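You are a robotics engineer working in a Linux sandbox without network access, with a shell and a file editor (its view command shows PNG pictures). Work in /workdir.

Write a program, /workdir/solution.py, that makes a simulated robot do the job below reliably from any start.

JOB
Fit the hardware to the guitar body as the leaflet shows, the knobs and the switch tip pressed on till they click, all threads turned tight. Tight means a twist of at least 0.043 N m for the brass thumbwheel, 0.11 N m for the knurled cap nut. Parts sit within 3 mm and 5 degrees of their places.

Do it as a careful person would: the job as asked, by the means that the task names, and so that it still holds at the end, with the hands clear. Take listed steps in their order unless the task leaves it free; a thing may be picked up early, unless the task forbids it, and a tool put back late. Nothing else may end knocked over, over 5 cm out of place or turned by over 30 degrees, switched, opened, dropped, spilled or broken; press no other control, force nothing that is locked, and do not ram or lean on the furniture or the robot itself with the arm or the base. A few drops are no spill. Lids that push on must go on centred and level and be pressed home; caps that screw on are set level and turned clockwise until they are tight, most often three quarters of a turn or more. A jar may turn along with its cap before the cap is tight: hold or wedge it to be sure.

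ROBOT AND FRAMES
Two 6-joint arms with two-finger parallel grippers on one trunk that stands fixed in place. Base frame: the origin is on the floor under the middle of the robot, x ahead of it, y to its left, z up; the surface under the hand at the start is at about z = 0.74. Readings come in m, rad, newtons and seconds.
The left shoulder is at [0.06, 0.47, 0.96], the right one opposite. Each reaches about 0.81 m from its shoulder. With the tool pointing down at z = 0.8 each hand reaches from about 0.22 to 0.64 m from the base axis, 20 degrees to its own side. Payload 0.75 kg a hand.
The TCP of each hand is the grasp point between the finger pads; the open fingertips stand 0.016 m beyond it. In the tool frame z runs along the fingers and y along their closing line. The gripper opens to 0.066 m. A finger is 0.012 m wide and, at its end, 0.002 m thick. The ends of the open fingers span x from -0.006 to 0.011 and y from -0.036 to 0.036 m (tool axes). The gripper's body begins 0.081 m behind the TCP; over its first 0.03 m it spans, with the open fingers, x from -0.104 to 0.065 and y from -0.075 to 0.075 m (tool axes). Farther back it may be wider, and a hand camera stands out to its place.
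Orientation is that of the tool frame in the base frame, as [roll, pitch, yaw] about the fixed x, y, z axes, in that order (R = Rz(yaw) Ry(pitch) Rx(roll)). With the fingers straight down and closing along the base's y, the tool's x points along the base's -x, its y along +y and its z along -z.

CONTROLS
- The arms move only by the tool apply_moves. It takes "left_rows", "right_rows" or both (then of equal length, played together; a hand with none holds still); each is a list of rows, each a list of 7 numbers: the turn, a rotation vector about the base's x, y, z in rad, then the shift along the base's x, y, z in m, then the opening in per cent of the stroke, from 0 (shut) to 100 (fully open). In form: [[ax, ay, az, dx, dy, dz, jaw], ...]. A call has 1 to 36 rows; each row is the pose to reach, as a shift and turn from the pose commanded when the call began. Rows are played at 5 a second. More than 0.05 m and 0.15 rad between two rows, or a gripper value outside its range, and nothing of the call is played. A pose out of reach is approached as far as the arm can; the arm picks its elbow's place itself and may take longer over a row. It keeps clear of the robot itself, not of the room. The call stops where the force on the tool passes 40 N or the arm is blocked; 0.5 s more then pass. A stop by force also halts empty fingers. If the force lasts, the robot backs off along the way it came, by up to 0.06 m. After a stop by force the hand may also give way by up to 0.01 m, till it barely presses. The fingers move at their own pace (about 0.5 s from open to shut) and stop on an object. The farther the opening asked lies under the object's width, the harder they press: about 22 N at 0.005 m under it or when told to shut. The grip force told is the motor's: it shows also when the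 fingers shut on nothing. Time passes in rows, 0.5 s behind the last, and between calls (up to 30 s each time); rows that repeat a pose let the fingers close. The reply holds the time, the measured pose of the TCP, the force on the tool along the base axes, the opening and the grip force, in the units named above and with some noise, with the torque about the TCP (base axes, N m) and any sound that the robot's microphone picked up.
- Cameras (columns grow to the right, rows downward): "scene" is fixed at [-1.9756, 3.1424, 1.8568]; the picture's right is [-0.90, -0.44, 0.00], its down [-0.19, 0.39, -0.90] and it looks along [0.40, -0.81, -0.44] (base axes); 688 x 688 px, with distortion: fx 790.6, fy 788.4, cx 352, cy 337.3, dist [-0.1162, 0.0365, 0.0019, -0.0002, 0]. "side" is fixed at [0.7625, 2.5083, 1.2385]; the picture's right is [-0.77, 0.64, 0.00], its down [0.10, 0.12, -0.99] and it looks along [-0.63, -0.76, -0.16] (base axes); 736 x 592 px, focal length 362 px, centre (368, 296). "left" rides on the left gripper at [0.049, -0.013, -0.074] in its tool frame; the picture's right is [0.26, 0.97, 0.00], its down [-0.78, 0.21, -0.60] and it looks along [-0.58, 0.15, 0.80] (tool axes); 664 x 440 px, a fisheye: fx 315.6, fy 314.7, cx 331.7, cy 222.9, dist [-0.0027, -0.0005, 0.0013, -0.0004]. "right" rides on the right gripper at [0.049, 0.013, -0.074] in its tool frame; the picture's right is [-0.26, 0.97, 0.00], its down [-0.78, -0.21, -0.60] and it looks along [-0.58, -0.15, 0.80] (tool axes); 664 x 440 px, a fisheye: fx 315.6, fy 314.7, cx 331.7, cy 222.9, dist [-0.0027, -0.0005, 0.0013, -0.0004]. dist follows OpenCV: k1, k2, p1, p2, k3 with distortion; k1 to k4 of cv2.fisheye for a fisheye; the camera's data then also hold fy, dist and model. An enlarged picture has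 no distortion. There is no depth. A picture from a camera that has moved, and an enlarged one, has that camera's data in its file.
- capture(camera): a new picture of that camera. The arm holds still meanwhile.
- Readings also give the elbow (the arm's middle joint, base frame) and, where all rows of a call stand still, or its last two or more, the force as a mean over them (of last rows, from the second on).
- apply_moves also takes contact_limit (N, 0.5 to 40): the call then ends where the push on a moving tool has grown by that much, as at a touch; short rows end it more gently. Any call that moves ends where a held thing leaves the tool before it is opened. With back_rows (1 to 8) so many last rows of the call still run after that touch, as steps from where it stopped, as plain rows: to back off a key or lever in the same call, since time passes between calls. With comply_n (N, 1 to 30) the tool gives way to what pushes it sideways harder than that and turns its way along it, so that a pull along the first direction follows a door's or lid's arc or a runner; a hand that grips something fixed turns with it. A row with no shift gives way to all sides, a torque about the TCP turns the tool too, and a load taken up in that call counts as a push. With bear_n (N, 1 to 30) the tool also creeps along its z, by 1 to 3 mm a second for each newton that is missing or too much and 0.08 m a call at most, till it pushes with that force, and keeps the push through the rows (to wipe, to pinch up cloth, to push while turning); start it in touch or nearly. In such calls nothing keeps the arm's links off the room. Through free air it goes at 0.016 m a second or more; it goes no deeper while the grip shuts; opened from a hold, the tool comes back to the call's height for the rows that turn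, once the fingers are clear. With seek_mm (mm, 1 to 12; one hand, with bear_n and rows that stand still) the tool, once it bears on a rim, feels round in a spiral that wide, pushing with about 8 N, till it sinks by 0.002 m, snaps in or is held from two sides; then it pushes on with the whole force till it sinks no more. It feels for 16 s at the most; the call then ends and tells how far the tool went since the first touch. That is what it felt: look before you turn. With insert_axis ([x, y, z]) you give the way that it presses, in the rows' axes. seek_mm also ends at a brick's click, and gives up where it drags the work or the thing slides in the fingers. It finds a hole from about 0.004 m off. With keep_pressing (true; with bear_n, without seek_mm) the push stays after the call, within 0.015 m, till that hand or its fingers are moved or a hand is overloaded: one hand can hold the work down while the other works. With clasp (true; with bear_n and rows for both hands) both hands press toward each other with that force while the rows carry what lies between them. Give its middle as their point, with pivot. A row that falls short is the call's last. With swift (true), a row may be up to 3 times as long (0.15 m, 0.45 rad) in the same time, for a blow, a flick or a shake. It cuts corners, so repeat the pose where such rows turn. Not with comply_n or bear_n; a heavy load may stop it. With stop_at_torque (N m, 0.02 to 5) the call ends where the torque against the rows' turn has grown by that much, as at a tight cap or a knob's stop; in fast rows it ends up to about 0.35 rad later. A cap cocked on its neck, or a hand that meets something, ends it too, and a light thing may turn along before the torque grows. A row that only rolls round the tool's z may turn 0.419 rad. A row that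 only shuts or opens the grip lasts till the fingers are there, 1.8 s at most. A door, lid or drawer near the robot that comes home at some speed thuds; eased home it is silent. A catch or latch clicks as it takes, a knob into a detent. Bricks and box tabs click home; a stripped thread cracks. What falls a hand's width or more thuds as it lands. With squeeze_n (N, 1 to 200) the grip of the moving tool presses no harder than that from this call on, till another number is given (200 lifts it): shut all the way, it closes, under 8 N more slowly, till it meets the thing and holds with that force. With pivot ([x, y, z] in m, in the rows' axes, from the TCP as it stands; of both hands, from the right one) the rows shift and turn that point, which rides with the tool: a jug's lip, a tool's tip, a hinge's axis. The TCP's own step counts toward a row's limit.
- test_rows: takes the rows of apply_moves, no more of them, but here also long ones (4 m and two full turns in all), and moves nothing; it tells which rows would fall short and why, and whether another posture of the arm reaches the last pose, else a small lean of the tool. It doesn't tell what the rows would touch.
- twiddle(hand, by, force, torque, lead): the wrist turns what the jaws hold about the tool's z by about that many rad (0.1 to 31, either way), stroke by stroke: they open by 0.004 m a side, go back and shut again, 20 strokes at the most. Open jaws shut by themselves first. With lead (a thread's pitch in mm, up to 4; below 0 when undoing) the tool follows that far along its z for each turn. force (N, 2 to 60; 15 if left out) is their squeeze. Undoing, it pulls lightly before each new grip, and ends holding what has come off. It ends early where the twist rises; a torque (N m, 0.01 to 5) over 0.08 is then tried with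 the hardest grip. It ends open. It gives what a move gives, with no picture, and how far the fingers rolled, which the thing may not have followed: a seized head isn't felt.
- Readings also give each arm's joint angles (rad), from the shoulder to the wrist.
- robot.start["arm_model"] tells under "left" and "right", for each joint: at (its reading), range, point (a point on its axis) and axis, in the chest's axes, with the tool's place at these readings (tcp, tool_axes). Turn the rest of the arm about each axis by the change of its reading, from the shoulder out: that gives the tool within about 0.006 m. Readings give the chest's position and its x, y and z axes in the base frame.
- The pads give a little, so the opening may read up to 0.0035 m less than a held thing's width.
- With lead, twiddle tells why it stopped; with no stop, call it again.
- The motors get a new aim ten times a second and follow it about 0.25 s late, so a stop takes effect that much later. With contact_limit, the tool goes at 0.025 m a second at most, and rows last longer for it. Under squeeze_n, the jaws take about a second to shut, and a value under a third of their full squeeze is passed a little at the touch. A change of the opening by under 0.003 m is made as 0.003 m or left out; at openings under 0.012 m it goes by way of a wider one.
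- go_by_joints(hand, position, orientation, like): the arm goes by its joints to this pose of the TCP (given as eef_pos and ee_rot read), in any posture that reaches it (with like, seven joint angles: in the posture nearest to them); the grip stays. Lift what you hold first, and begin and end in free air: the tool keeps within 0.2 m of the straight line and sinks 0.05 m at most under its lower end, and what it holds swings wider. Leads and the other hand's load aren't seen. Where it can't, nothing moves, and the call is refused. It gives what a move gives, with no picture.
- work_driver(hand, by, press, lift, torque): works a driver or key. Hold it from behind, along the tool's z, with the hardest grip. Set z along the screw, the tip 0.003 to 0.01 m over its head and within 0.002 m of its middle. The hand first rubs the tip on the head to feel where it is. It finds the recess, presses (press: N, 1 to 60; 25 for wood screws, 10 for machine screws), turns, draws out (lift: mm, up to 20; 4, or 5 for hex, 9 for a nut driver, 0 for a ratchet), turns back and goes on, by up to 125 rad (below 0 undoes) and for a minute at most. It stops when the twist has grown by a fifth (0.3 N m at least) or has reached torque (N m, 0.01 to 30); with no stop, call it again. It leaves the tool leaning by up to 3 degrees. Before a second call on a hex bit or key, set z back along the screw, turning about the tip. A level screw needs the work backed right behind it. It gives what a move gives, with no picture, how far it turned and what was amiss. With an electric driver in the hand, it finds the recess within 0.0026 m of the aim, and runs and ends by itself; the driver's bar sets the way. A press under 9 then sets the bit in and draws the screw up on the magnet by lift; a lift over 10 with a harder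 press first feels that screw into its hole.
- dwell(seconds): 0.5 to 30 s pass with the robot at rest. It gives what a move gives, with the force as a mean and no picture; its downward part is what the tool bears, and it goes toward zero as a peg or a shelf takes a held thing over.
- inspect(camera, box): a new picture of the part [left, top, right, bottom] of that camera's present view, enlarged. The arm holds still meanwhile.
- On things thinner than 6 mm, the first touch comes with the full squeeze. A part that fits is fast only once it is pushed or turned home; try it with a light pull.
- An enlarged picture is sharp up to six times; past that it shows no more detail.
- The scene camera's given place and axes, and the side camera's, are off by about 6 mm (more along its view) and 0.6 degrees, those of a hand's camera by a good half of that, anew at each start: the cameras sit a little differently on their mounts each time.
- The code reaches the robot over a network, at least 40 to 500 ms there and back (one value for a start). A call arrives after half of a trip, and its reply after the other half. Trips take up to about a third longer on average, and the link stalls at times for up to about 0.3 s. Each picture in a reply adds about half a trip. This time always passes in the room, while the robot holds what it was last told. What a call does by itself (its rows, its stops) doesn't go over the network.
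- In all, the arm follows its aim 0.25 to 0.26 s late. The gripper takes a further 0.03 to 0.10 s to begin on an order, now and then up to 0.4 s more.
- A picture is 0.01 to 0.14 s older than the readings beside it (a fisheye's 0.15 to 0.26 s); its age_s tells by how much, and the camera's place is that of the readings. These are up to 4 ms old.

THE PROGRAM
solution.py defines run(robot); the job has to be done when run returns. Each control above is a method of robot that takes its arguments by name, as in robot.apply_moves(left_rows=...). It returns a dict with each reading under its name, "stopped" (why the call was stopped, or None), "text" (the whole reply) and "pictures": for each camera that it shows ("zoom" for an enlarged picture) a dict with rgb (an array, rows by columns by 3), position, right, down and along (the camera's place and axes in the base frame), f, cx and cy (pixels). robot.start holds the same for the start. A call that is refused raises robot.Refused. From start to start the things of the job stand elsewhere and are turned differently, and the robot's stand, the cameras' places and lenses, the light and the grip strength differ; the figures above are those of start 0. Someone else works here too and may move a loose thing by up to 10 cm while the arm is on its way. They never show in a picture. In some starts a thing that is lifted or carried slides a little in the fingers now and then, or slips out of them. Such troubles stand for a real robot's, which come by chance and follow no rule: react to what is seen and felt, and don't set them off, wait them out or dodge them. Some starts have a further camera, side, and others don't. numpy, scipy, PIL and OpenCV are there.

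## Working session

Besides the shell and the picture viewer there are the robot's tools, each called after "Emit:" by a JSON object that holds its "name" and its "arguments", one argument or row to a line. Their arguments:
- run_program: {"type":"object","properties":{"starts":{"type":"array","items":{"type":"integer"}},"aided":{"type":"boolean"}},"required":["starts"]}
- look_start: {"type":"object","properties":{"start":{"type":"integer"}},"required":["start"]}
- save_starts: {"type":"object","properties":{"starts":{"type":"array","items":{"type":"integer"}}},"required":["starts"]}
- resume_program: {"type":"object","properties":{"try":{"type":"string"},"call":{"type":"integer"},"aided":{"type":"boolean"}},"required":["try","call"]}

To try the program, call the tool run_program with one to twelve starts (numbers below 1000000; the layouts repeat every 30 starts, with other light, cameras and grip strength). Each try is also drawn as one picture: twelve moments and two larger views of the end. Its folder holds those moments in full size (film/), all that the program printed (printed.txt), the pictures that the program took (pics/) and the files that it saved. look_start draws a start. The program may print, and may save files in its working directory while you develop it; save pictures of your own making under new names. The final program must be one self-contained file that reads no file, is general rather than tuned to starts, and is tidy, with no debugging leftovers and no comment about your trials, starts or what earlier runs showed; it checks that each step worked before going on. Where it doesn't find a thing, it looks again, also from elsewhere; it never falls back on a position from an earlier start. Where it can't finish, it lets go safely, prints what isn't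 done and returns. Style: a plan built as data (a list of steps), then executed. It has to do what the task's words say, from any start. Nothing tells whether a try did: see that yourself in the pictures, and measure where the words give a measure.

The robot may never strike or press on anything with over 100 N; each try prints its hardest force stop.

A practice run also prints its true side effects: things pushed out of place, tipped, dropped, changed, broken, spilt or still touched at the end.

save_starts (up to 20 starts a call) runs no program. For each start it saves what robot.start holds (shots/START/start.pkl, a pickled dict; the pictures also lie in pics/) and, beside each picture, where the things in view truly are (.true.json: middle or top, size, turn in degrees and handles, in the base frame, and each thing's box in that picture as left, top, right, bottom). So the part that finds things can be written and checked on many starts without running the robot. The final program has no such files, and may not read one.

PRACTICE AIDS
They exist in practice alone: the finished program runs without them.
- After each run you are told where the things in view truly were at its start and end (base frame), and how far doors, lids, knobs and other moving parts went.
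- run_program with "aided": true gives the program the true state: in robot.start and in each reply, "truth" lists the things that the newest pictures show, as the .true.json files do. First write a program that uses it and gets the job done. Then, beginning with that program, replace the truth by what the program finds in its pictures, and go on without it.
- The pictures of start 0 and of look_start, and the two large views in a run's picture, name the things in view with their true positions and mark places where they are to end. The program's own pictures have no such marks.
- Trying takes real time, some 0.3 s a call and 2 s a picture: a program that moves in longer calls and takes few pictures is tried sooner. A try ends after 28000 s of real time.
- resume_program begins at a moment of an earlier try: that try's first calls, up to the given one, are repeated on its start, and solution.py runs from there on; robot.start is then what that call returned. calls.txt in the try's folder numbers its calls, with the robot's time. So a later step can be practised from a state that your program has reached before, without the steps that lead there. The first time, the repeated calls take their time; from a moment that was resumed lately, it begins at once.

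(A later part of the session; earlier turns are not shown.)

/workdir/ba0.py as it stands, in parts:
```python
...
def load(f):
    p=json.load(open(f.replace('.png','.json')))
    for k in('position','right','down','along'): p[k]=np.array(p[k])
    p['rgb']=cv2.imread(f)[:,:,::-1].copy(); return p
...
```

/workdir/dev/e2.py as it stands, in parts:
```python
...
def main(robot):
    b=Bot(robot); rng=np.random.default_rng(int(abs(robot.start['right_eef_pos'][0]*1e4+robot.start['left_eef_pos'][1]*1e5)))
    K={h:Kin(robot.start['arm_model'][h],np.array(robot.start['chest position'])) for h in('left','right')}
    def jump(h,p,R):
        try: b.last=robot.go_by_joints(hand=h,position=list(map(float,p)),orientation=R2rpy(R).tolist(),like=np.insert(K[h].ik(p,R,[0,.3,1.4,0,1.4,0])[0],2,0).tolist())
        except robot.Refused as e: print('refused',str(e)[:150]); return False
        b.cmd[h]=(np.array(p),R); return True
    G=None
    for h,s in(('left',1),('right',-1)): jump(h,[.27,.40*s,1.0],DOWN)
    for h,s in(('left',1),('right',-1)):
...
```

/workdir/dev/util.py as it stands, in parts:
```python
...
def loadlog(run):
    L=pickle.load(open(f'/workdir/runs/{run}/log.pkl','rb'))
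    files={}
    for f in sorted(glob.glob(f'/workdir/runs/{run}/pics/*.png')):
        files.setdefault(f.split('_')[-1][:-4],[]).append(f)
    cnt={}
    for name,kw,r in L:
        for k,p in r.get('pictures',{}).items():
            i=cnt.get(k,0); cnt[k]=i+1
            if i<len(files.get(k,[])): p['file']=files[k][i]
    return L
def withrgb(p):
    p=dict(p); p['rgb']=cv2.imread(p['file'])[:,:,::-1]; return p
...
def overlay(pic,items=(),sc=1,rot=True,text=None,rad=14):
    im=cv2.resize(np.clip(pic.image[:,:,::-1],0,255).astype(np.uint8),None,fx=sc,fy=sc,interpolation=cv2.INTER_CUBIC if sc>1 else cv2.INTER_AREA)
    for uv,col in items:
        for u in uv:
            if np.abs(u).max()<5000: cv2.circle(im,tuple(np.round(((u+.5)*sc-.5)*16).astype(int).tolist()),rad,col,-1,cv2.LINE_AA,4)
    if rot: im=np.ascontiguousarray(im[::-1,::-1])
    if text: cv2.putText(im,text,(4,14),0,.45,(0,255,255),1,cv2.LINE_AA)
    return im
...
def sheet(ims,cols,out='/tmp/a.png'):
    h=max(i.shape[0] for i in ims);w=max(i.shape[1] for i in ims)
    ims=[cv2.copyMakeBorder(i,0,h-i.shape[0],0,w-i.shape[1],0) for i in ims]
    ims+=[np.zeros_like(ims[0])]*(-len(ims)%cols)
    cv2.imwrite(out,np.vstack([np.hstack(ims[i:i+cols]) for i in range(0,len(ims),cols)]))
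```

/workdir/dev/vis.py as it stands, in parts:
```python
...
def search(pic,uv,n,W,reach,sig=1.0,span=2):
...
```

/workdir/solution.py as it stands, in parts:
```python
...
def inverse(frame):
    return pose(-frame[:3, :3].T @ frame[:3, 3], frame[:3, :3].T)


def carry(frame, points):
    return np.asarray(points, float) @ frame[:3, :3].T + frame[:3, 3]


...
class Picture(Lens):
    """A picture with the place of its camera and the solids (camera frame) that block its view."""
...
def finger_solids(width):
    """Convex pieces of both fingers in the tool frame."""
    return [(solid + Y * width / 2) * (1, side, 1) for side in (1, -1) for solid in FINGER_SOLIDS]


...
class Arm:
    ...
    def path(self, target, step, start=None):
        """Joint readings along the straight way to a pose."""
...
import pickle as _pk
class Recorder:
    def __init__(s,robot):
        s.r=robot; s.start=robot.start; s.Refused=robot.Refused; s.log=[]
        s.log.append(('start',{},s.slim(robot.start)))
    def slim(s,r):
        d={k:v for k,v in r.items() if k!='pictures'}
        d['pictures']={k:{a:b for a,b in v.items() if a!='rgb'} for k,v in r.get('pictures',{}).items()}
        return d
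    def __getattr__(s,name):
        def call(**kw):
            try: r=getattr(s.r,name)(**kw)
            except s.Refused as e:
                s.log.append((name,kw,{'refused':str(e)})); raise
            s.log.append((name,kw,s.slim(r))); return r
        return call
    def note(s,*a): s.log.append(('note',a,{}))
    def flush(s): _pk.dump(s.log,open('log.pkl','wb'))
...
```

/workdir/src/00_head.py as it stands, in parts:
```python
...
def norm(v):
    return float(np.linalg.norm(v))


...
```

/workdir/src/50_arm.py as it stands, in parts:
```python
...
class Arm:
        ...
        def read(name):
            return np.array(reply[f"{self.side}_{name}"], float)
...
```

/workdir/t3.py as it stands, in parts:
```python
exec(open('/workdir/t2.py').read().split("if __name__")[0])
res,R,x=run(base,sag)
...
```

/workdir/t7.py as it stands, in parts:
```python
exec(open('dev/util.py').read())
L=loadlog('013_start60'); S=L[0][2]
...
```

Emit:
{"name": "run_program", "arguments": {
  "starts": [4,34,64,94,124,154,184],
  "aided": true
}}

```text
start 4: the program ran to its end; ended at 79 s after 63 calls; force stops 0; side effects: gb black is still touched; picture: runs/015_start4/film.png
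truly, at the start (base frame, m): cream pickup middle [0.643, 0.292, 0.753], turned -70.0 degrees; black pickup middle [0.356, 0.238, 0.753], turned -128.0 degrees; bridge middle [0.556, 0.292, 0.747], turned 8.0 degrees; stop tailpiece middle [0.446, 0.441, 0.747], turned -109.0 degrees; brass thumbwheel middle [0.462, -0.293, 0.759], turned 94.0 degrees; brass thumbwheel middle [0.465, -0.338, 0.759], turned 94.0 degrees; knurled cap nut middle [0.7, -0.304, 0.747], turned 35.0 degrees; knurled cap nut middle [0.54, -0.395, 0.757], turned 7.0 degrees; control knob middle [0.39, -0.434, 0.748], turned -133.0 degrees; control knob middle [0.551, -0.465, 0.748], turned -1.0 degrees; switch tip middle [0.604, -0.398, 0.748], turned 70.0 degrees; guitar body middle [0.568, -0.014, 0.773], turned -90.0 degrees; peg board middle [0.495, -0.336, 0.75], turned -86.0 degrees
truly, at the end (base frame, m): cream pickup middle [0.643, 0.292, 0.753], turned -70.0 degrees; black pickup middle [0.356, 0.237, 0.843], turned -128.0 degrees; bridge middle [0.556, 0.292, 0.747], turned 8.0 degrees; stop tailpiece middle [0.446, 0.441, 0.747], turned -109.0 degrees; brass thumbwheel middle [0.462, -0.293, 0.759], turned 94.0 degrees; brass thumbwheel middle [0.465, -0.338, 0.759], turned 94.0 degrees; knurled cap nut middle [0.7, -0.304, 0.747], turned 35.0 degrees; knurled cap nut middle [0.54, -0.395, 0.757], turned 7.0 degrees; control knob middle [0.39, -0.434, 0.748], turned -133.0 degrees; control knob middle [0.551, -0.465, 0.748], turned -1.0 degrees; switch tip middle [0.604, -0.398, 0.748], turned 70.0 degrees; guitar body middle [0.422, -0.023, 0.773], turned -118.0 degrees; peg board middle [0.495, -0.336, 0.75], turned -86.0 degrees

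start 34: the program ran to its end; ended at 112 s after 84 calls; force stops 0; side effects: none; picture: runs/015_start34/film.png
truly, at the start (base frame, m): cream pickup middle [0.643, 0.291, 0.753], turned -70.0 degrees; black pickup middle [0.357, 0.238, 0.753], turned -128.0 degrees; bridge middle [0.556, 0.292, 0.747], turned 8.0 degrees; stop tailpiece middle [0.446, 0.44, 0.747], turned -109.0 degrees; brass thumbwheel middle [0.462, -0.293, 0.759], turned 94.0 degrees; brass thumbwheel middle [0.465, -0.338, 0.759], turned 94.0 degrees; knurled cap nut middle [0.7, -0.304, 0.747], turned 35.0 degrees; knurled cap nut middle [0.54, -0.395, 0.757], turned 7.0 degrees; control knob middle [0.39, -0.434, 0.748], turned -133.0 degrees; control knob middle [0.55, -0.465, 0.748], turned -1.0 degrees; switch tip middle [0.604, -0.398, 0.748], turned 70.0 degrees; peg board middle [0.495, -0.336, 0.75], turned -86.0 degrees; guitar body middle [0.568, -0.014, 0.773], turned -90.0 degrees
truly, at the end (base frame, m): cream pickup middle [0.643, 0.291, 0.753], turned -70.0 degrees; black pickup middle [0.357, 0.238, 0.753], turned -128.0 degrees; bridge middle [0.556, 0.292, 0.747], turned 8.0 degrees; stop tailpiece middle [0.446, 0.44, 0.747], turned -109.0 degrees; brass thumbwheel middle [0.429, -0.098, 0.79], turned 156.0 degrees; guitar body middle [0.424, -0.022, 0.773], turned -117.0 degrees; peg board middle [0.494, -0.337, 0.75], turned -85.0 degrees; pole piece middle [0.225, 0.673, 0.758], turned 90.0 degrees; pole piece middle [0.225, 0.701, 0.758], turned 90.0 degrees; wound coil middle [0.31, 0.705, 0.747], turned -86.0 degrees; drilled block middle [0.225, 0.715, 0.747], turned -90.0 degrees; pickup cover middle [0.4, 0.7, 0.752], turned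 -93.0 degrees; leaflet middle [0.834, 0.02, 0.873], turned -92.0 degrees; pole piece middle [0.225, 0.757, 0.758], turned 90.0 degrees

start 64: the program ran to its end; ended at 85 s after 61 calls; force stops 0; side effects: none; picture: runs/015_start64/film.png
truly, at the start (base frame, m): cream pickup middle [0.643, 0.292, 0.753], turned -70.0 degrees; black pickup middle [0.356, 0.238, 0.753], turned -128.0 degrees; bridge middle [0.556, 0.292, 0.747], turned 8.0 degrees; stop tailpiece middle [0.446, 0.441, 0.747], turned -109.0 degrees; brass thumbwheel middle [0.462, -0.293, 0.759], turned 94.0 degrees; brass thumbwheel middle [0.465, -0.338, 0.759], turned 94.0 degrees; knurled cap nut middle [0.7, -0.304, 0.747], turned 35.0 degrees; knurled cap nut middle [0.54, -0.395, 0.757], turned 7.0 degrees; control knob middle [0.39, -0.434, 0.748], turned -133.0 degrees; control knob middle [0.551, -0.465, 0.748], turned -1.0 degrees; switch tip middle [0.604, -0.398, 0.748], turned 70.0 degrees; guitar body middle [0.568, -0.014, 0.773], turned -90.0 degrees; peg board middle [0.495, -0.336, 0.75], turned -86.0 degrees
truly, at the end (base frame, m): cream pickup middle [0.643, 0.292, 0.753], turned -70.0 degrees; black pickup middle [0.356, 0.238, 0.753], turned -128.0 degrees; bridge middle [0.58, 0.22, 0.747], turned 6.0 degrees; stop tailpiece middle [0.446, 0.441, 0.747], turned -109.0 degrees; brass thumbwheel middle [0.462, -0.293, 0.759], turned 94.0 degrees; brass thumbwheel middle [0.465, -0.338, 0.759], turned 94.0 degrees; knurled cap nut middle [0.7, -0.304, 0.747], turned 35.0 degrees; knurled cap nut middle [0.54, -0.395, 0.757], turned 7.0 degrees; control knob middle [0.39, -0.434, 0.748], turned -133.0 degrees; control knob middle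 [0.551, -0.465, 0.748], turned -1.0 degrees; switch tip middle [0.604, -0.398, 0.748], turned 70.0 degrees; peg board middle [0.495, -0.336, 0.75], turned -86.0 degrees; guitar body middle [0.47, -0.024, 0.773], turned -110.0 degrees; leaflet middle [0.834, 0.021, 0.873], turned -92.0 degrees; pickup cover middle [0.4, 0.7, 0.752], turned -93.0 degrees

start 94: the program ran to its end; ended at 79 s after 63 calls; force stops 0; side effects: gb black is still touched; picture: runs/015_start94/film.png
truly, at the start (base frame, m): cream pickup middle [0.643, 0.291, 0.753], turned -70.0 degrees; black pickup middle [0.357, 0.238, 0.753], turned -128.0 degrees; bridge middle [0.556, 0.292, 0.747], turned 8.0 degrees; stop tailpiece middle [0.446, 0.44, 0.747], turned -109.0 degrees; brass thumbwheel middle [0.462, -0.293, 0.759], turned 94.0 degrees; brass thumbwheel middle [0.465, -0.338, 0.759], turned 94.0 degrees; knurled cap nut middle [0.7, -0.304, 0.747], turned 35.0 degrees; knurled cap nut middle [0.54, -0.395, 0.757], turned 7.0 degrees; control knob middle [0.39, -0.434, 0.748], turned -133.0 degrees; control knob middle [0.55, -0.465, 0.748], turned -1.0 degrees; switch tip middle [0.604, -0.398, 0.748], turned 70.0 degrees; peg board middle [0.495, -0.336, 0.75], turned -86.0 degrees; guitar body middle [0.568, -0.014, 0.773], turned -90.0 degrees
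truly, at the end (base frame, m): cream pickup middle [0.643, 0.291, 0.753], turned -70.0 degrees; black pickup middle [0.356, 0.238, 0.843], turned -128.0 degrees; bridge middle [0.556, 0.292, 0.747], turned 8.0 degrees; stop tailpiece middle [0.446, 0.44, 0.747], turned -109.0 degrees; brass thumbwheel middle [0.462, -0.293, 0.759], turned 94.0 degrees; brass thumbwheel middle [0.465, -0.338, 0.759], turned 94.0 degrees; knurled cap nut middle [0.7, -0.304, 0.747], turned 35.0 degrees; knurled cap nut middle [0.54, -0.395, 0.757], turned 7.0 degrees; control knob middle [0.39, -0.434, 0.748], turned -133.0 degrees; control knob middle [0.55, -0.465, 0.748], turned -1.0 degrees; switch tip middle [0.604, -0.398, 0.748], turned 70.0 degrees; guitar body middle [0.447, -0.026, 0.773], turned -112.0 degrees; peg board middle [0.495, -0.336, 0.75], turned -86.0 degrees

start 124: the program ran to its end; ended at 187 s after 133 calls; force stops 0; side effects: none; picture: runs/015_start124/film.png
truly, at the start (base frame, m): cream pickup middle [0.643, 0.292, 0.753], turned -70.0 degrees; black pickup middle [0.356, 0.238, 0.753], turned -128.0 degrees; bridge middle [0.556, 0.292, 0.747], turned 8.0 degrees; stop tailpiece middle [0.446, 0.441, 0.747], turned -109.0 degrees; brass thumbwheel middle [0.462, -0.293, 0.759], turned 94.0 degrees; brass thumbwheel middle [0.465, -0.338, 0.759], turned 94.0 degrees; knurled cap nut middle [0.7, -0.304, 0.747], turned 35.0 degrees; knurled cap nut middle [0.54, -0.395, 0.757], turned 7.0 degrees; control knob middle [0.39, -0.434, 0.748], turned -133.0 degrees; control knob middle [0.551, -0.465, 0.748], turned -1.0 degrees; switch tip middle [0.604, -0.398, 0.748], turned 70.0 degrees; guitar body middle [0.568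, -0.014, 0.773], turned -90.0 degrees; peg board middle [0.495, -0.336, 0.75], turned -86.0 degrees
truly, at the end (base frame, m): cream pickup middle [0.643, 0.292, 0.753], turned -70.0 degrees; black pickup middle [0.356, 0.238, 0.753], turned -128.0 degrees; bridge middle [0.395, -0.08, 0.79], turned 62.0 degrees; stop tailpiece middle [0.536, 0.447, 0.747], turned -109.0 degrees; brass thumbwheel middle [0.462, -0.293, 0.759], turned 94.0 degrees; brass thumbwheel middle [0.465, -0.338, 0.759], turned 94.0 degrees; knurled cap nut middle [0.7, -0.304, 0.747], turned 35.0 degrees; knurled cap nut middle [0.54, -0.395, 0.757], turned 7.0 degrees; control knob middle [0.39, -0.434, 0.748], turned -133.0 degrees; control knob middle [0.551, -0.465, 0.748], turned -1.0 degrees; switch tip middle [0.604, -0.398, 0.748], turned 70.0 degrees; pickup cover middle [0.4, 0.7, 0.752], turned -93.0 degrees; wound coil middle [0.31, 0.705, 0.747], turned -86.0 degrees; pole piece middle [0.225, 0.673, 0.758], turned 90.0 degrees; peg board middle [0.495, -0.336, 0.75], turned -86.0 degrees; pole piece middle [0.225, 0.701, 0.758], turned 90.0 degrees

start 154: the program ran to its end; ended at 96 s after 67 calls; force stops 0; side effects: gb tail is still touched; picture: runs/015_start154/film.png
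truly, at the start (base frame, m): cream pickup middle [0.643, 0.291, 0.753], turned -70.0 degrees; black pickup middle [0.357, 0.238, 0.753], turned -128.0 degrees; bridge middle [0.556, 0.292, 0.747], turned 8.0 degrees; stop tailpiece middle [0.446, 0.44, 0.747], turned -109.0 degrees; brass thumbwheel middle [0.462, -0.293, 0.759], turned 94.0 degrees; brass thumbwheel middle [0.465, -0.338, 0.759], turned 94.0 degrees; knurled cap nut middle [0.7, -0.304, 0.747], turned 35.0 degrees; knurled cap nut middle [0.54, -0.395, 0.757], turned 7.0 degrees; control knob middle [0.39, -0.434, 0.748], turned -133.0 degrees; control knob middle [0.55, -0.465, 0.748], turned -1.0 degrees; switch tip middle [0.604, -0.398, 0.748], turned 70.0 degrees; guitar body middle [0.568, -0.014, 0.773], turned -90.0 degrees; peg board middle [0.495, -0.336, 0.75], turned -86.0 degrees
truly, at the end (base frame, m): cream pickup middle [0.643, 0.291, 0.753], turned -70.0 degrees; black pickup middle [0.357, 0.238, 0.753], turned -128.0 degrees; bridge middle [0.556, 0.292, 0.747], turned 8.0 degrees; stop tailpiece middle [0.448, 0.435, 0.837], turned -110.0 degrees; brass thumbwheel middle [0.462, -0.293, 0.759], turned 94.0 degrees; brass thumbwheel middle [0.465, -0.338, 0.759], turned 94.0 degrees; knurled cap nut middle [0.7, -0.304, 0.747], turned 35.0 degrees; knurled cap nut middle [0.54, -0.395, 0.757], turned 7.0 degrees; control knob middle [0.39, -0.434, 0.748], turned -133.0 degrees; control knob middle [0.55, -0.465, 0.748], turned -1.0 degrees; switch tip middle [0.604, -0.398, 0.748], turned 70.0 degrees; pickup cover middle [0.4, 0.7, 0.752], turned -93.0 degrees; wound coil middle [0.31, 0.705, 0.747], turned -86.0 degrees; pole piece middle [0.225, 0.673, 0.758], turned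 90.0 degrees; peg board middle [0.495, -0.336, 0.75], turned -86.0 degrees; pole piece middle [0.225, 0.701, 0.758], turned 90.0 degrees

start 184: the program ran to its end; ended at 87 s after 60 calls; force stops 0; side effects: gb black is still touched; picture: runs/015_start184/film.png
truly, at the start (base frame, m): cream pickup middle [0.643, 0.291, 0.753], turned -70.0 degrees; black pickup middle [0.357, 0.238, 0.753], turned -128.0 degrees; bridge middle [0.556, 0.292, 0.747], turned 8.0 degrees; stop tailpiece middle [0.446, 0.44, 0.747], turned -109.0 degrees; brass thumbwheel middle [0.462, -0.293, 0.759], turned 94.0 degrees; brass thumbwheel middle [0.465, -0.338, 0.759], turned 94.0 degrees; knurled cap nut middle [0.7, -0.304, 0.747], turned 35.0 degrees; knurled cap nut middle [0.54, -0.395, 0.757], turned 7.0 degrees; control knob middle [0.39, -0.434, 0.748], turned -133.0 degrees; control knob middle [0.55, -0.465, 0.748], turned -1.0 degrees; switch tip middle [0.604, -0.398, 0.748], turned 70.0 degrees; peg board middle [0.495, -0.336, 0.75], turned -86.0 degrees; guitar body middle [0.568, -0.014, 0.773], turned -90.0 degrees
truly, at the end (base frame, m): cream pickup middle [0.643, 0.291, 0.753], turned -70.0 degrees; black pickup middle [0.355, 0.237, 0.844], turned -128.0 degrees; bridge middle [0.556, 0.292, 0.747], turned 8.0 degrees; stop tailpiece middle [0.446, 0.44, 0.747], turned -109.0 degrees; brass thumbwheel middle [0.462, -0.293, 0.759], turned 94.0 degrees; brass thumbwheel middle [0.465, -0.338, 0.759], turned 94.0 degrees; knurled cap nut middle [0.7, -0.304, 0.747], turned 35.0 degrees; knurled cap nut middle [0.54, -0.395, 0.757], turned 7.0 degrees; control knob middle [0.39, -0.434, 0.748], turned -133.0 degrees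; control knob middle [0.55, -0.465, 0.748], turned -1.0 degrees; switch tip middle [0.604, -0.398, 0.748], turned 70.0 degrees; guitar body middle [0.462, -0.025, 0.773], turned -111.0 degrees; peg board middle [0.495, -0.336, 0.75], turned -86.0 degrees
```

```bash
cd /workdir && for s in 4 64 34; do echo == $s; tail -n +8 runs/015_start$s/out.txt | cut -c1-200 | grep -v '^    [~^]' | tail -32; done
```

```text
== 4
post t49 tool [530.5 -80.7 801.1] [  5.1 -14.3  39. ] F [1.5 1.9 1.3] [-0.05, 0.18, 0.03] w 4.2 30.1  
pull 0.25 t52 tool [499.2 -88.8 801.3] [  4.5 -15.2  37.4] F [12.4  3.  -4.2] [0.17, 0.08, 0.01] w 4.2 29.6  
([0.542, -0.025, 0.773], -95.0, 0, [0.74, 0.806])
pull 0.5 t54 tool [455.9 -87.5 801.9] [  4.3 -15.   36.7] F [10.1 -1.5 -2.6] [0.24, -0.12, -0.06] w 4.2 30.4  
([0.506, -0.029, 0.773], -102.0, 0, [0.74, 0.806])
pull 0.75 t57 tool [409.9 -79.4 802.2] [  4.1 -14.9  36.1] F [ 8.3 -2.  -0.3] [0.14, 0.02, -0.09] w 4.5 30.0  
([0.468, -0.028, 0.773], -110.0, 0, [0.74, 0.806])
pull 1 t60 tool [361.4 -68.1 802.5] [  4.3 -15.   36.4] F [10.7 -1.5  1.4] [0.11, -0.04, 0.03] w 4.5 29.8  
([0.426, -0.024, 0.773], -117.0, 0, [0.74, 0.806])
relaxed t62 tool [356.3 -65.4 802.3] [  4.3 -14.9  36.8] F [-0.3  2.   1. ] [0.08, 0.21, 0.04] w 4.2 29.5  
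True [ 413.8  -39.4 -490.3]
gripped t76 tool [357.9 236.2 773.1] [ -2.9  -8.3 -37.8] F [-0.8  1.   1.2] [-0.06, -0.06, 0.0] w 34.2 29.7  
lifted t79 tool [357.6 235.4 863.2] [ -2.9  -8.2 -38. ] F [ 0.9  0.1 -3. ] [-0.02, -0.06, 0.02] w 34.2 29.9  
Traceback (most recent call last):
  File "solution.py", line 826, in run
    try: main(robot)
         ~~~~^^^^^^^
  File "solution.py", line 939, in main
    insert(robot,l,tr,'black pickup',held,CAVITIES['bridge cavity'],0,.008,['seek','wiggle','corner'][k],4)
  File "solution.py", line 912, in insert
    T=xover(robot,l,tr,held,place,top,0)
  File "solution.py", line 857, in xover
    a.jump(target(tr.guitar,.04)); a.settle(target(tr.guitar,.025),.003,.003)
  File "solution.py", line 638, in jump
    raise Trouble(f"the {self.side} hand can't reach a pose")
<run_path>.Trouble: the left hand can't reach a pose
== 64
post t53 tool [530.  -80.7 802.1] [  5.1 -14.   39.4] F [-0.1 -0.2  0.3] [0.03, -0.04, 0.03] w 4.2 27.9  
pull 0.25 t55 tool [500.2 -88.9 802.7] [  4.8 -15.2  37.5] F [12.5  3.3 -2.7] [0.15, 0.02, 0.02] w 4.2 27.5  
([0.543, -0.025, 0.773], -94.0, 0, [0.74, 0.806])
pull 0.5 t58 tool [458.4 -88.3 803.4] [  4.4 -15.3  36.4] F [10.8 -0.2  0.1] [0.2, 0.12, -0.02] w 4.6 27.9  
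([0.509, -0.028, 0.773], -102.0, 0, [0.74, 0.806])
pull 0.75 t62 tool [413.5 -80.9 803.9] [  4.1 -15.3  36.2] F [ 9.6 -2.1  1.5] [0.04, -0.21, -0.11] w 4.2 27.8  
([0.472, -0.026, 0.773], -109.0, 0, [0.74, 0.806])
pull 1 t63 tool [403.  -75.7 802.9] [  4.2 -15.2  37. ] F [-0.8 -0.2  0.8] [-0.02, -0.01, 0.03] w 0.0 21.6 stopped in row 2 (right hand): the held thing left the tool; the commanded pose is now the me
([0.47, -0.024, 0.773], -110.0, 0, [0.74, 0.806])
relaxed t65 tool [403.  -75.7 802.9] [  4.2 -15.2  37. ] F [-0.8 -0.3 -1.1] [0.02, 0.0, -0.02] w 0.0 21.8  
True [ 464.5  -41.2 -349.9]
gripped t82 tool [555.4 300.4 759.6] [-13.4 -15.6 -81.5] F [ 1.2  0.3 -1.2] [-0.03, -0.02, 0.07] w 0.0 22.1  
lifted t84 tool [555.9 299.2 849.9] [-13.6 -15.8 -81.6] F [ 1.3 -0.2 -2.5] [-0.01, -0.06, -0.05] w 0.0 22.2  
Traceback (most recent call last):
  File "solution.py", line 826, in run
    try: main(robot)
         ~~~~^^^^^^^
  File "solution.py", line 943, in main
    insert(robot,l,tr,'bridge',held,np.array([0,-.048,0]),.019,.010,mode,3)
  File "solution.py", line 912, in insert
    T=xover(robot,l,tr,held,place,top,0)
  File "solution.py", line 857, in xover
    a.jump(target(tr.guitar,.04)); a.settle(target(tr.guitar,.025),.003,.003)
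  File "solution.py", line 638, in jump
    raise Trouble(f"the {self.side} hand can't reach a pose")
<run_path>.Trouble: the left hand can't reach a pose
== 34
gripped t81 tool [ 463.2 -292.8  772. ] [-0.   0.1 17.3] F [ 1.9  0.5 -0.3] [0.01, 0.03, 0.01] w 19.3 29.3  
seen [-0.2 -0.  -0.1 -1.8  2.6  0.2]
h -0.004 miss [-0.9 -1.8 -3.4 -0.3  2.1 -2.2] t90 tool [429.6 -95.8 816.4] [-0.1  0.1 24.7] F [-0.2  0.1  4.2] [-0.07, 0.05, 0.05] w 19.3 28.8  
h -0.018000000000000002 miss [-1.6 -0.8 -5.2 -5.4  2.2  3. ] t92 tool [430.4 -96.8 804.2] [ 0.2  0.1 24.4] F [-1.2 -1.2  8.3] [-0.04, 0.05, -0.02] w 18.2 28.5  
    ([0.429, -0.099, 0.792], 115.0, 17, [0.786, 0.799]) ([0.424, -0.022, 0.773], -117.0, 0, [0.74, 0.806])
turned 5.59 t111 tool [428.3 -98.8 804.8] [  -0.5    0.2 -111.1] F [ 0.3 -0.9 -0.6] [-0.07, 0.04, 0.08] w 18.2 28.9  
    ([0.429, -0.098, 0.79], 156.0, 0, [0.787, 0.794]) ([0.424, -0.022, 0.773], -117.0, 0, [0.74, 0.806])
Traceback (most recent call last):
  File "solution.py", line 826, in run
    try: main(robot)
         ~~~~^^^^^^^
  File "solution.py", line 954, in main
    curve(robot,a,tr,'brass thumbwheel',flat_pose(*t['centre'][:2],.756,.3),.7575,.019,'far post',.014,.05)
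  File "solution.py", line 899, in curve
    q=regrip(-2.8,min(i*.0007,.003)); rolls(a,q,-2.8,2.8,.2,stop_at_torque=limit); say(a,f'turned {a.joints[5]+2.8:.2f}'); stop=a.reply['stopped']
  File "solution.py", line 896, in regrip
    rolls(a,q,a.joints[5],lo,.4); q[5]=lo; a.settle(at_joints(a,q),1.2*MM,1*MM,tries=3)
  File "solution.py", line 862, in rolls
    return a.play([a.aim(np.r_[q[:5],v],0) for v in np.linspace(lo,hi,int(abs(hi-lo)/step)+2)[1:]],**kw)
           ~~~~~~^^^^^^^^^^^^^^^^^^^^^^^^^^^^^^^^^^^^^^^^^^^^^^^^^^^^^^^^^^^^^^^^^^^^^^^^^^^^^^^^^^^^^^^
  File "solution.py", line 656, in play
    self.note(self.robot.apply_moves(**{f"{self.side}_rows": rows}, **options))
              ~~~~~~~~~~~~~~~~~~~~~~^^^^^^^^^^^^^^^^^^^^^^^^^^^^^^^^^^^^^^^^^^
  File "solution.py", line 790, in call
    try: r=getattr(s.r,name)(**kw)
           ~~~~~~~~~~~~~~~~~^^^^^^
Refused: row 1 steps farther than a row can; nothing moved
```

View /workdir/runs/015_start124/film.png

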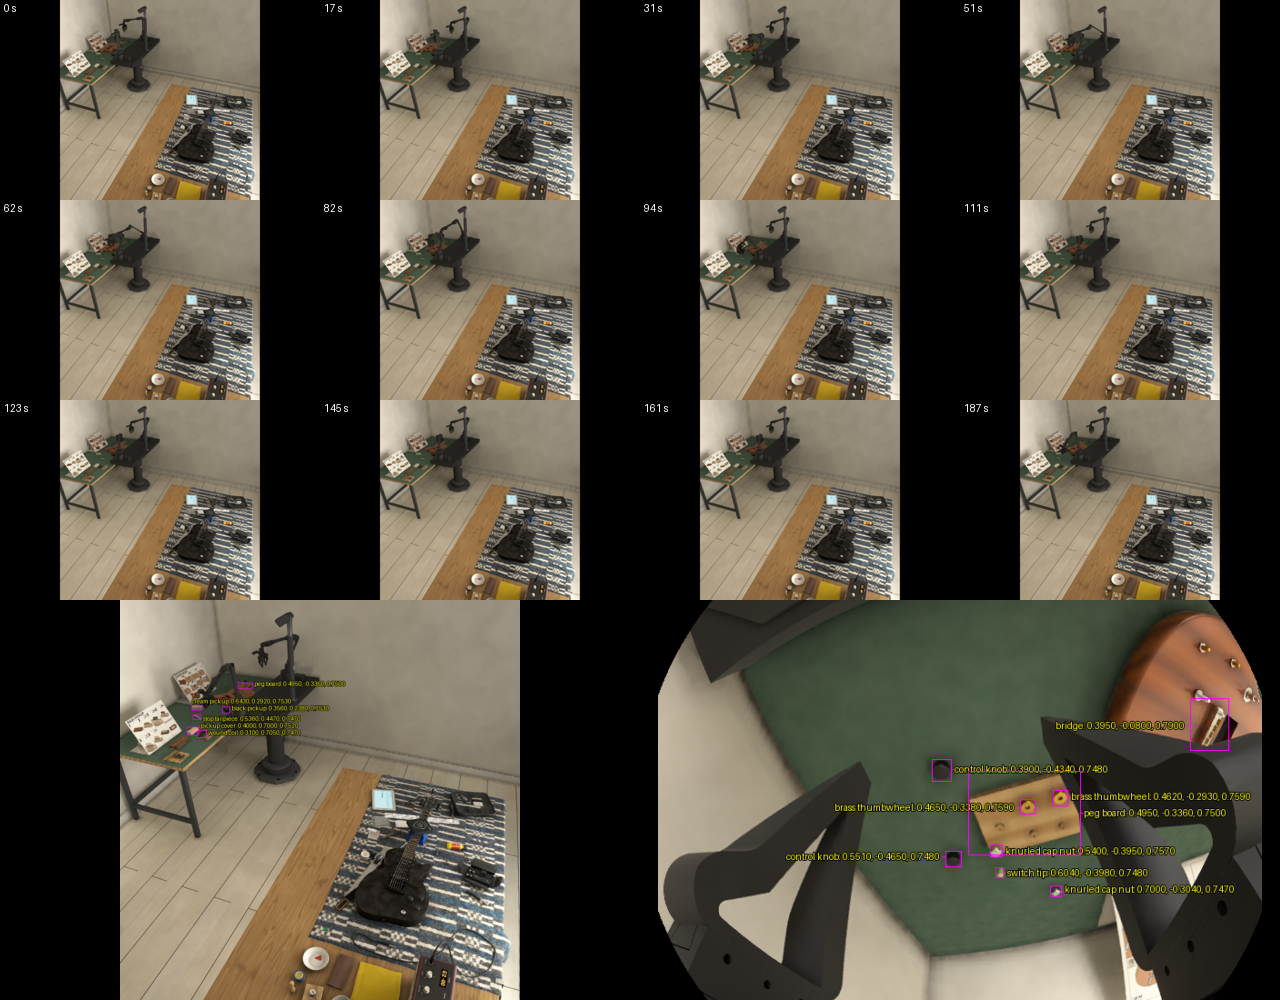

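```bash
cd /workdir && head -1 runs/015_start124/out.txt; tail -n +19 runs/015_start124/out.txt | cut -c1-230 | grep -v '^    [~^]' | head -50; cat > t8.py <<'E'
exec(open('dev/util.py').read())
for run,name in(('015_start64','bridge'),('015_start124','stop tailpiece')):
    L=loadlog(run); last=None
    for i,(n,kw,r) in enumerate(L):
        for t in r.get('truth',[]):
            if t['name']==name:
                if last is None or norm(np.subtract(t['centre'],last[1]))>.01: print(run,i,n,r.get('clock'),t['centre'],'prev seen',last and last[0])
                last=(i,t['centre'])
    print([(i,n,r.get('clock'),np.round(r['left_eef_pos'],2).tolist()) for i,(n,kw,r) in enumerate(L) if 'left_eef_pos' in r and n!='dwell'][-12:])
E
python3 t8.py
```

```text
experiment 4
gripped t98 tool [554.1 301.9 758.8] [-13.5 -15.3 -81.2] F [ 0.9 -0.4  0.2] [-0.07, 0.06, 0.01] w 13.3 23.9  
lifted t101 tool [551.3 301.6 845.7] [-13.8 -15.1 -81.1] F [ 0.5 -0.3 -3.2] [-0.01, -0.02, -0.03] w 13.3 24.0  
seen [-0.1  0.2 -0.6  4.1 -0.8 -0.2]
rep 0 [ 0.4  0.9 -0.7  2.6 -3.5  5.7]
    ([0.395, -0.082, 0.815], 62.0, 0, [0.807, 0.822]) ([0.424, -0.021, 0.773], -118.0, 0, [0.74, 0.806]) [392.7 -81.8 805. ]
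miss [-0.1 -0.2  1.8 -7.  -2.9  1.2] t117 tool [384.4 -76.  812.3] [ -4.  -18.1 -27.9] F [-3.   4.9  0.1] [-0.04, -0.01, -0.07] w 13.3 24.0  
    ([0.395, -0.08, 0.803], 62.0, 1, [0.796, 0.81]) ([0.424, -0.021, 0.773], -118.0, 0, [0.74, 0.806]) [393.2 -80.5 793.4]
end miss [-0.   0.4 -4.4  0.8  0.6  1.1] t119 tool [384.4 -76.6 810.5] [ -4.4 -18.4 -27.9] F [ 1.  -2.9  0. ] [0.06, 0.04, 0.01] w 13.3 24.0  
    ([0.396, -0.081, 0.801], 62.0, 0, [0.794, 0.808]) ([0.424, -0.021, 0.773], -118.0, 0, [0.74, 0.806]) [393.2 -81.2 791.7]
out t122 tool [384.  -76.3 830.2] [ -3.9 -18.  -28.2] F [ 0.1 -0.4 -3.9] [-0.01, -0.02, 0.0] w 13.3 24.1  
seen [ 0.4 -0.5 -0.3  3.2 -1.3 -1.7]
rep 1 [ 0.3  0.  -0.3  3.5  0.9  1.1]
    ([0.396, -0.082, 0.814], 62.0, 0, [0.807, 0.821]) ([0.424, -0.021, 0.773], -118.0, 0, [0.74, 0.806]) [393.4 -81.9 804.9]
miss [-1.   0.7 -2.4 -0.6  3.4  1.5] t134 tool [385.8 -77.8 816.8] [ -4.3 -18.6 -28. ] F [-5.7  8.6  3.2] [-0.05, -0.12, 0.01] w 13.3 23.8  
    ([0.397, -0.082, 0.807], 62.0, 0, [0.8, 0.814]) ([0.424, -0.021, 0.773], -118.0, 0, [0.74, 0.806]) [394.7 -82.5 798. ]
end miss [ -0.5   0.5 -10.2   0.1   2.6  -1.4] t137 tool [385.3 -77.6 816.6] [ -4.4 -18.6 -27.8] F [-4.9  7.2 12.2] [0.21, 0.13, 0.03] w 13.3 23.4  
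    ([0.397, -0.082, 0.807], 62.0, 0, [0.8, 0.814]) ([0.424, -0.021, 0.773], -118.0, 0, [0.74, 0.806]) [394.2 -82.2 797.8]
out t140 tool [385.1 -78.3 835.4] [ -3.7 -18.1 -28.2] F [ 0.1 -1.1 -3.1] [-0.05, 0.01, 0.02] w 13.3 23.9  
seen [-0.   0.4 -0.4  3.5 -0.6  0.6]
rep 2 [-0.1 -0.5  1.5  1.6  0.2 -2.3]
    ([0.396, -0.08, 0.813], 62.0, 0, [0.806, 0.819]) ([0.424, -0.021, 0.773], -118.0, 0, [0.74, 0.806]) [393.4 -80.5 803. ]
miss [-0.6 -0.3 -1.9 -0.8  1.7 -1.7] t155 tool [385.  -76.  816.1] [ -4.3 -18.5 -27.7] F [-3.7  7.4  0.2] [-0.04, -0.04, -0.06] w 13.3 23.8  
    ([0.396, -0.08, 0.806], 62.0, 0, [0.8, 0.813]) ([0.424, -0.021, 0.773], -118.0, 0, [0.74, 0.806]) [393.9 -80.6 797.3]
end miss [ 0.8 -0.4 -0.2 -3.3 -2.4  0.1] t157 tool [383.7 -75.9 806.5] [ -4.2 -18.2 -27.8] F [-2.3  4.3  0.9] [0.01, 0.0, -0.07] w 13.3 24.0  
    ([0.395, -0.08, 0.797], 62.0, 0, [0.79, 0.804]) ([0.424, -0.021, 0.773], -118.0, 0, [0.74, 0.806]) [392.5 -80.4 787.6]
    ([0.395, -0.08, 0.79], 62.0, 0, [0.783, 0.797]) ([0.424, -0.021, 0.773], -118.0, 0, [0.74, 0.806]) [391.  -79.4 827.4]
gripped t184 tool [434.5 438.7 759.4] [ -5.  -26.7 -19.6] F [-3.4 -1.8  3.4] [-0.06, 0.04, -0.01] w 0.0 18.9  
lifted t186 tool [433.7 438.1 850.5] [ -5.  -26.7 -19.6] F [ 0.2 -0.1 -2.8] [0.02, -0.02, -0.04] w 0.0 19.3  
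Traceback (most recent call last):
  File "solution.py", line 826, in run
    try: main(robot)
         ~~~~^^^^^^^
  File "solution.py", line 947, in main
    insert(robot,l,tr,'stop tailpiece',held,np.array([0,-.094,0]),.024,.016,'wiggle' if k>3 else 'seek',3 if k<5 else 1)
  File "solution.py", line 912, in insert
    T=xover(robot,l,tr,held,place,top,0)
  File "solution.py", line 857, in xover
    a.jump(target(tr.guitar,.04)); a.settle(target(tr.guitar,.025),.003,.003)
  File "solution.py", line 638, in jump
    raise Trouble(f"the {self.side} hand can't reach a pose")
<run_path>.Trouble: the left hand can't reach a pose
015_start64 0 start 0.0 [0.556, 0.292, 0.747] prev seen None
015_start64 53 apply_moves 76.4 [0.58, 0.22, 0.747] prev seen 52
[(43, 'apply_moves', 63.3, [0.27, 0.39, 0.98]), (45, 'apply_moves', 64.8, [0.27, 0.39, 0.98]), (46, 'apply_moves', 66.5, [0.27, 0.39, 0.98]), (47, 'apply_moves', 68.8, [0.27, 0.39, 0.98]), (50, 'apply_moves', 71.3, [0.27, 0.39, 0.98]), (51, 'go_by_joints', 73.1, [0.27, 0.39, 0.98]), (52, 'go_by_joints', 75.3, [0.55, 0.3, 0.82]), (53, 'apply_moves', 76.4, [0.55, 0.3, 0.82]), (54, 'apply_moves', 78.1, [0.55, 0.3, 0.78]), (56, 'apply_moves', 79.9, [0.55, 0.3, 0.75]), (58, 'apply_moves', 81.9, [0.55, 0.3, 0.76]), (60, 'apply_moves', 84.2, [0.55, 0.3, 0.84])]
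015_start124 0 start 0.0 [0.446, 0.441, 0.747] prev seen None
015_start124 120 apply_moves 171.7 [0.536, 0.447, 0.747] prev seen 119
[(118, 'go_by_joints', 168.5, [0.43, 0.43, 0.82]), (119, 'apply_moves', 169.7, [0.43, 0.43, 0.82]), (120, 'apply_moves', 171.7, [0.43, 0.43, 0.79]), (121, 'apply_moves', 172.9, [0.43, 0.43, 0.78]), (123, 'apply_moves', 175.0, [0.44, 0.42, 0.76]), (124, 'apply_moves', 176.3, [0.44, 0.42, 0.76]), (125, 'apply_moves', 177.5, [0.44, 0.42, 0.76]), (126, 'apply_moves', 178.8, [0.44, 0.42, 0.76]), (127, 'apply_moves', 180.0, [0.44, 0.42, 0.76]), (128, 'apply_moves', 181.2, [0.44, 0.42, 0.76]), (130, 'apply_moves', 183.6, [0.44, 0.42, 0.76]), (132, 'apply_moves', 186.2, [0.43, 0.43, 0.84])]
```

```bash
cd /workdir && cat > dev/replay.py <<'E'
"""replay a logged try through a program, collecting its pictures"""
import io, contextlib
class Fake:
    class Refused(Exception): pass
    def __init__(s,run):
        s.L=[e for e in loadlog(run) if e[0]!='note']; s.i=0; s.start=s.full(s.L[0][2])
    def full(s,r):
        r=dict(r); r['pictures']={k:withrgb(p) for k,p in r.get('pictures',{}).items() if 'file' in p}; return r
    def __getattr__(s,name):
        def call(**kw):
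            s.i+=1
            if s.i>=len(s.L): raise SystemExit('log ended')
            n,k,r=s.L[s.i]
            if n!=name: raise SystemExit(f'diverged at {s.i}: {name} vs {n}')
            if 'refused' in r: raise s.Refused(r['refused'])
            return s.full(r)
        return call
def replay(run,k=None,source=None,quiet=True):
    ns={'__name__':'sol'}; import types; m=types.ModuleType('sol'); sys.modules['sol']=m; ns=m.__dict__
    exec(compile(open(source or f'/workdir/runs/{run}/solution.py').read(),'solution.py','exec'),ns)
    F=Fake(run); out=[]; ns['ticket']=lambda n:k; ns['keep']=lambda *a,**kw:None
    old=ns['Arm'].picture
    def picture(a,data):
        p=old(a,data); out.append(dict(i=F.i,data={k:v for k,v in data.items() if k!='rgb'},camera=a.camera,tool=a.tool,mount=a.mount,width=a.width,side=a.side,truth=F.L[F.i][2].get('truth'))); return p
    ns['Arm'].picture=picture
    try:
        with contextlib.redirect_stdout(io.StringIO() if quiet else sys.stdout): ns['main'](ns['Recorder'](F))
    except (Exception,SystemExit) as e: print(run,'ended:',repr(e)[:80])
    return out
def aspicture(d,fingers=True):
    return Picture(withrgb(d['data']),d['camera'],[carry(inverse(d['mount']),s) for s in finger_solids(d['width'])] if fingers else [])
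E
cat > t9.py <<'E'
exec(open('dev/util.py').read()); exec(open('dev/replay.py').read())
import re
allp={}
for d in sorted(glob.glob('runs/013_*')+glob.glob('runs/015_*')):
    run=d.split('/')[1]
    txt=open(d+'/out.txt').read() if os.path.exists(d+'/out.txt') else open(d+'/printed.txt').read()
    k=int(re.search(r'experiment (\d+)',txt).group(1))
    allp[run]=replay(run,k); print(run,k,len(allp[run]))
pickle.dump(allp,open('pics1.pkl','wb'))
E
time python3 t9.py
```

```text
013_start120 4 24
013_start150 2 19
013_start180 ended: Refused('it found no way there; nothing moved')
013_start180 6 1
013_start210 3 26
013_start240 0 26
013_start30 ended: Refused('it found no way there; nothing moved')
013_start30 7 1
013_start60 1 19
013_start90 5 24
015_start124 ended: Trouble("the left hand can't reach a pose")
015_start124 4 35
015_start154 ended: Trouble("the left hand can't reach a pose")
015_start154 5 18
015_start184 ended: Trouble("the left hand can't reach a pose")
015_start184 0 17
015_start34 ended: Refused('row 1 steps farther than a row can; nothing moved')
015_start34 6 19
015_start4 ended: Trouble("the left hand can't reach a pose")
015_start4 2 17
015_start64 ended: Trouble("the left hand can't reach a pose")
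015_start64 3 17
015_start94 ended: Trouble("the left hand can't reach a pose")
015_start94 1 17
real	2m5.192s
user	1m26.995s
sys	0m7.600s
```

```bash
cd /workdir && cat > t10.py <<'E'
exec(open('dev/util.py').read()); exec(open('dev/replay.py').read())
A=pickle.load(open('pics1.pkl','rb'))
sel=[('013_start210',4),('013_start210',5),('013_start210',7),('013_start120',4),('013_start120',5),('013_start120',7),('013_start120',14),('013_start120',15),('013_start120',17),('015_start124',13),('015_start124',15),('015_start124',18),('015_start154',14),('015_start154',17),('015_start4',16)]
sheet([overlay(aspicture(A[r][i]),sc=.55,text=f'{r} {i}') for r,i in sel],5)
E
python3 t10.py
```

```text
(no output)
```

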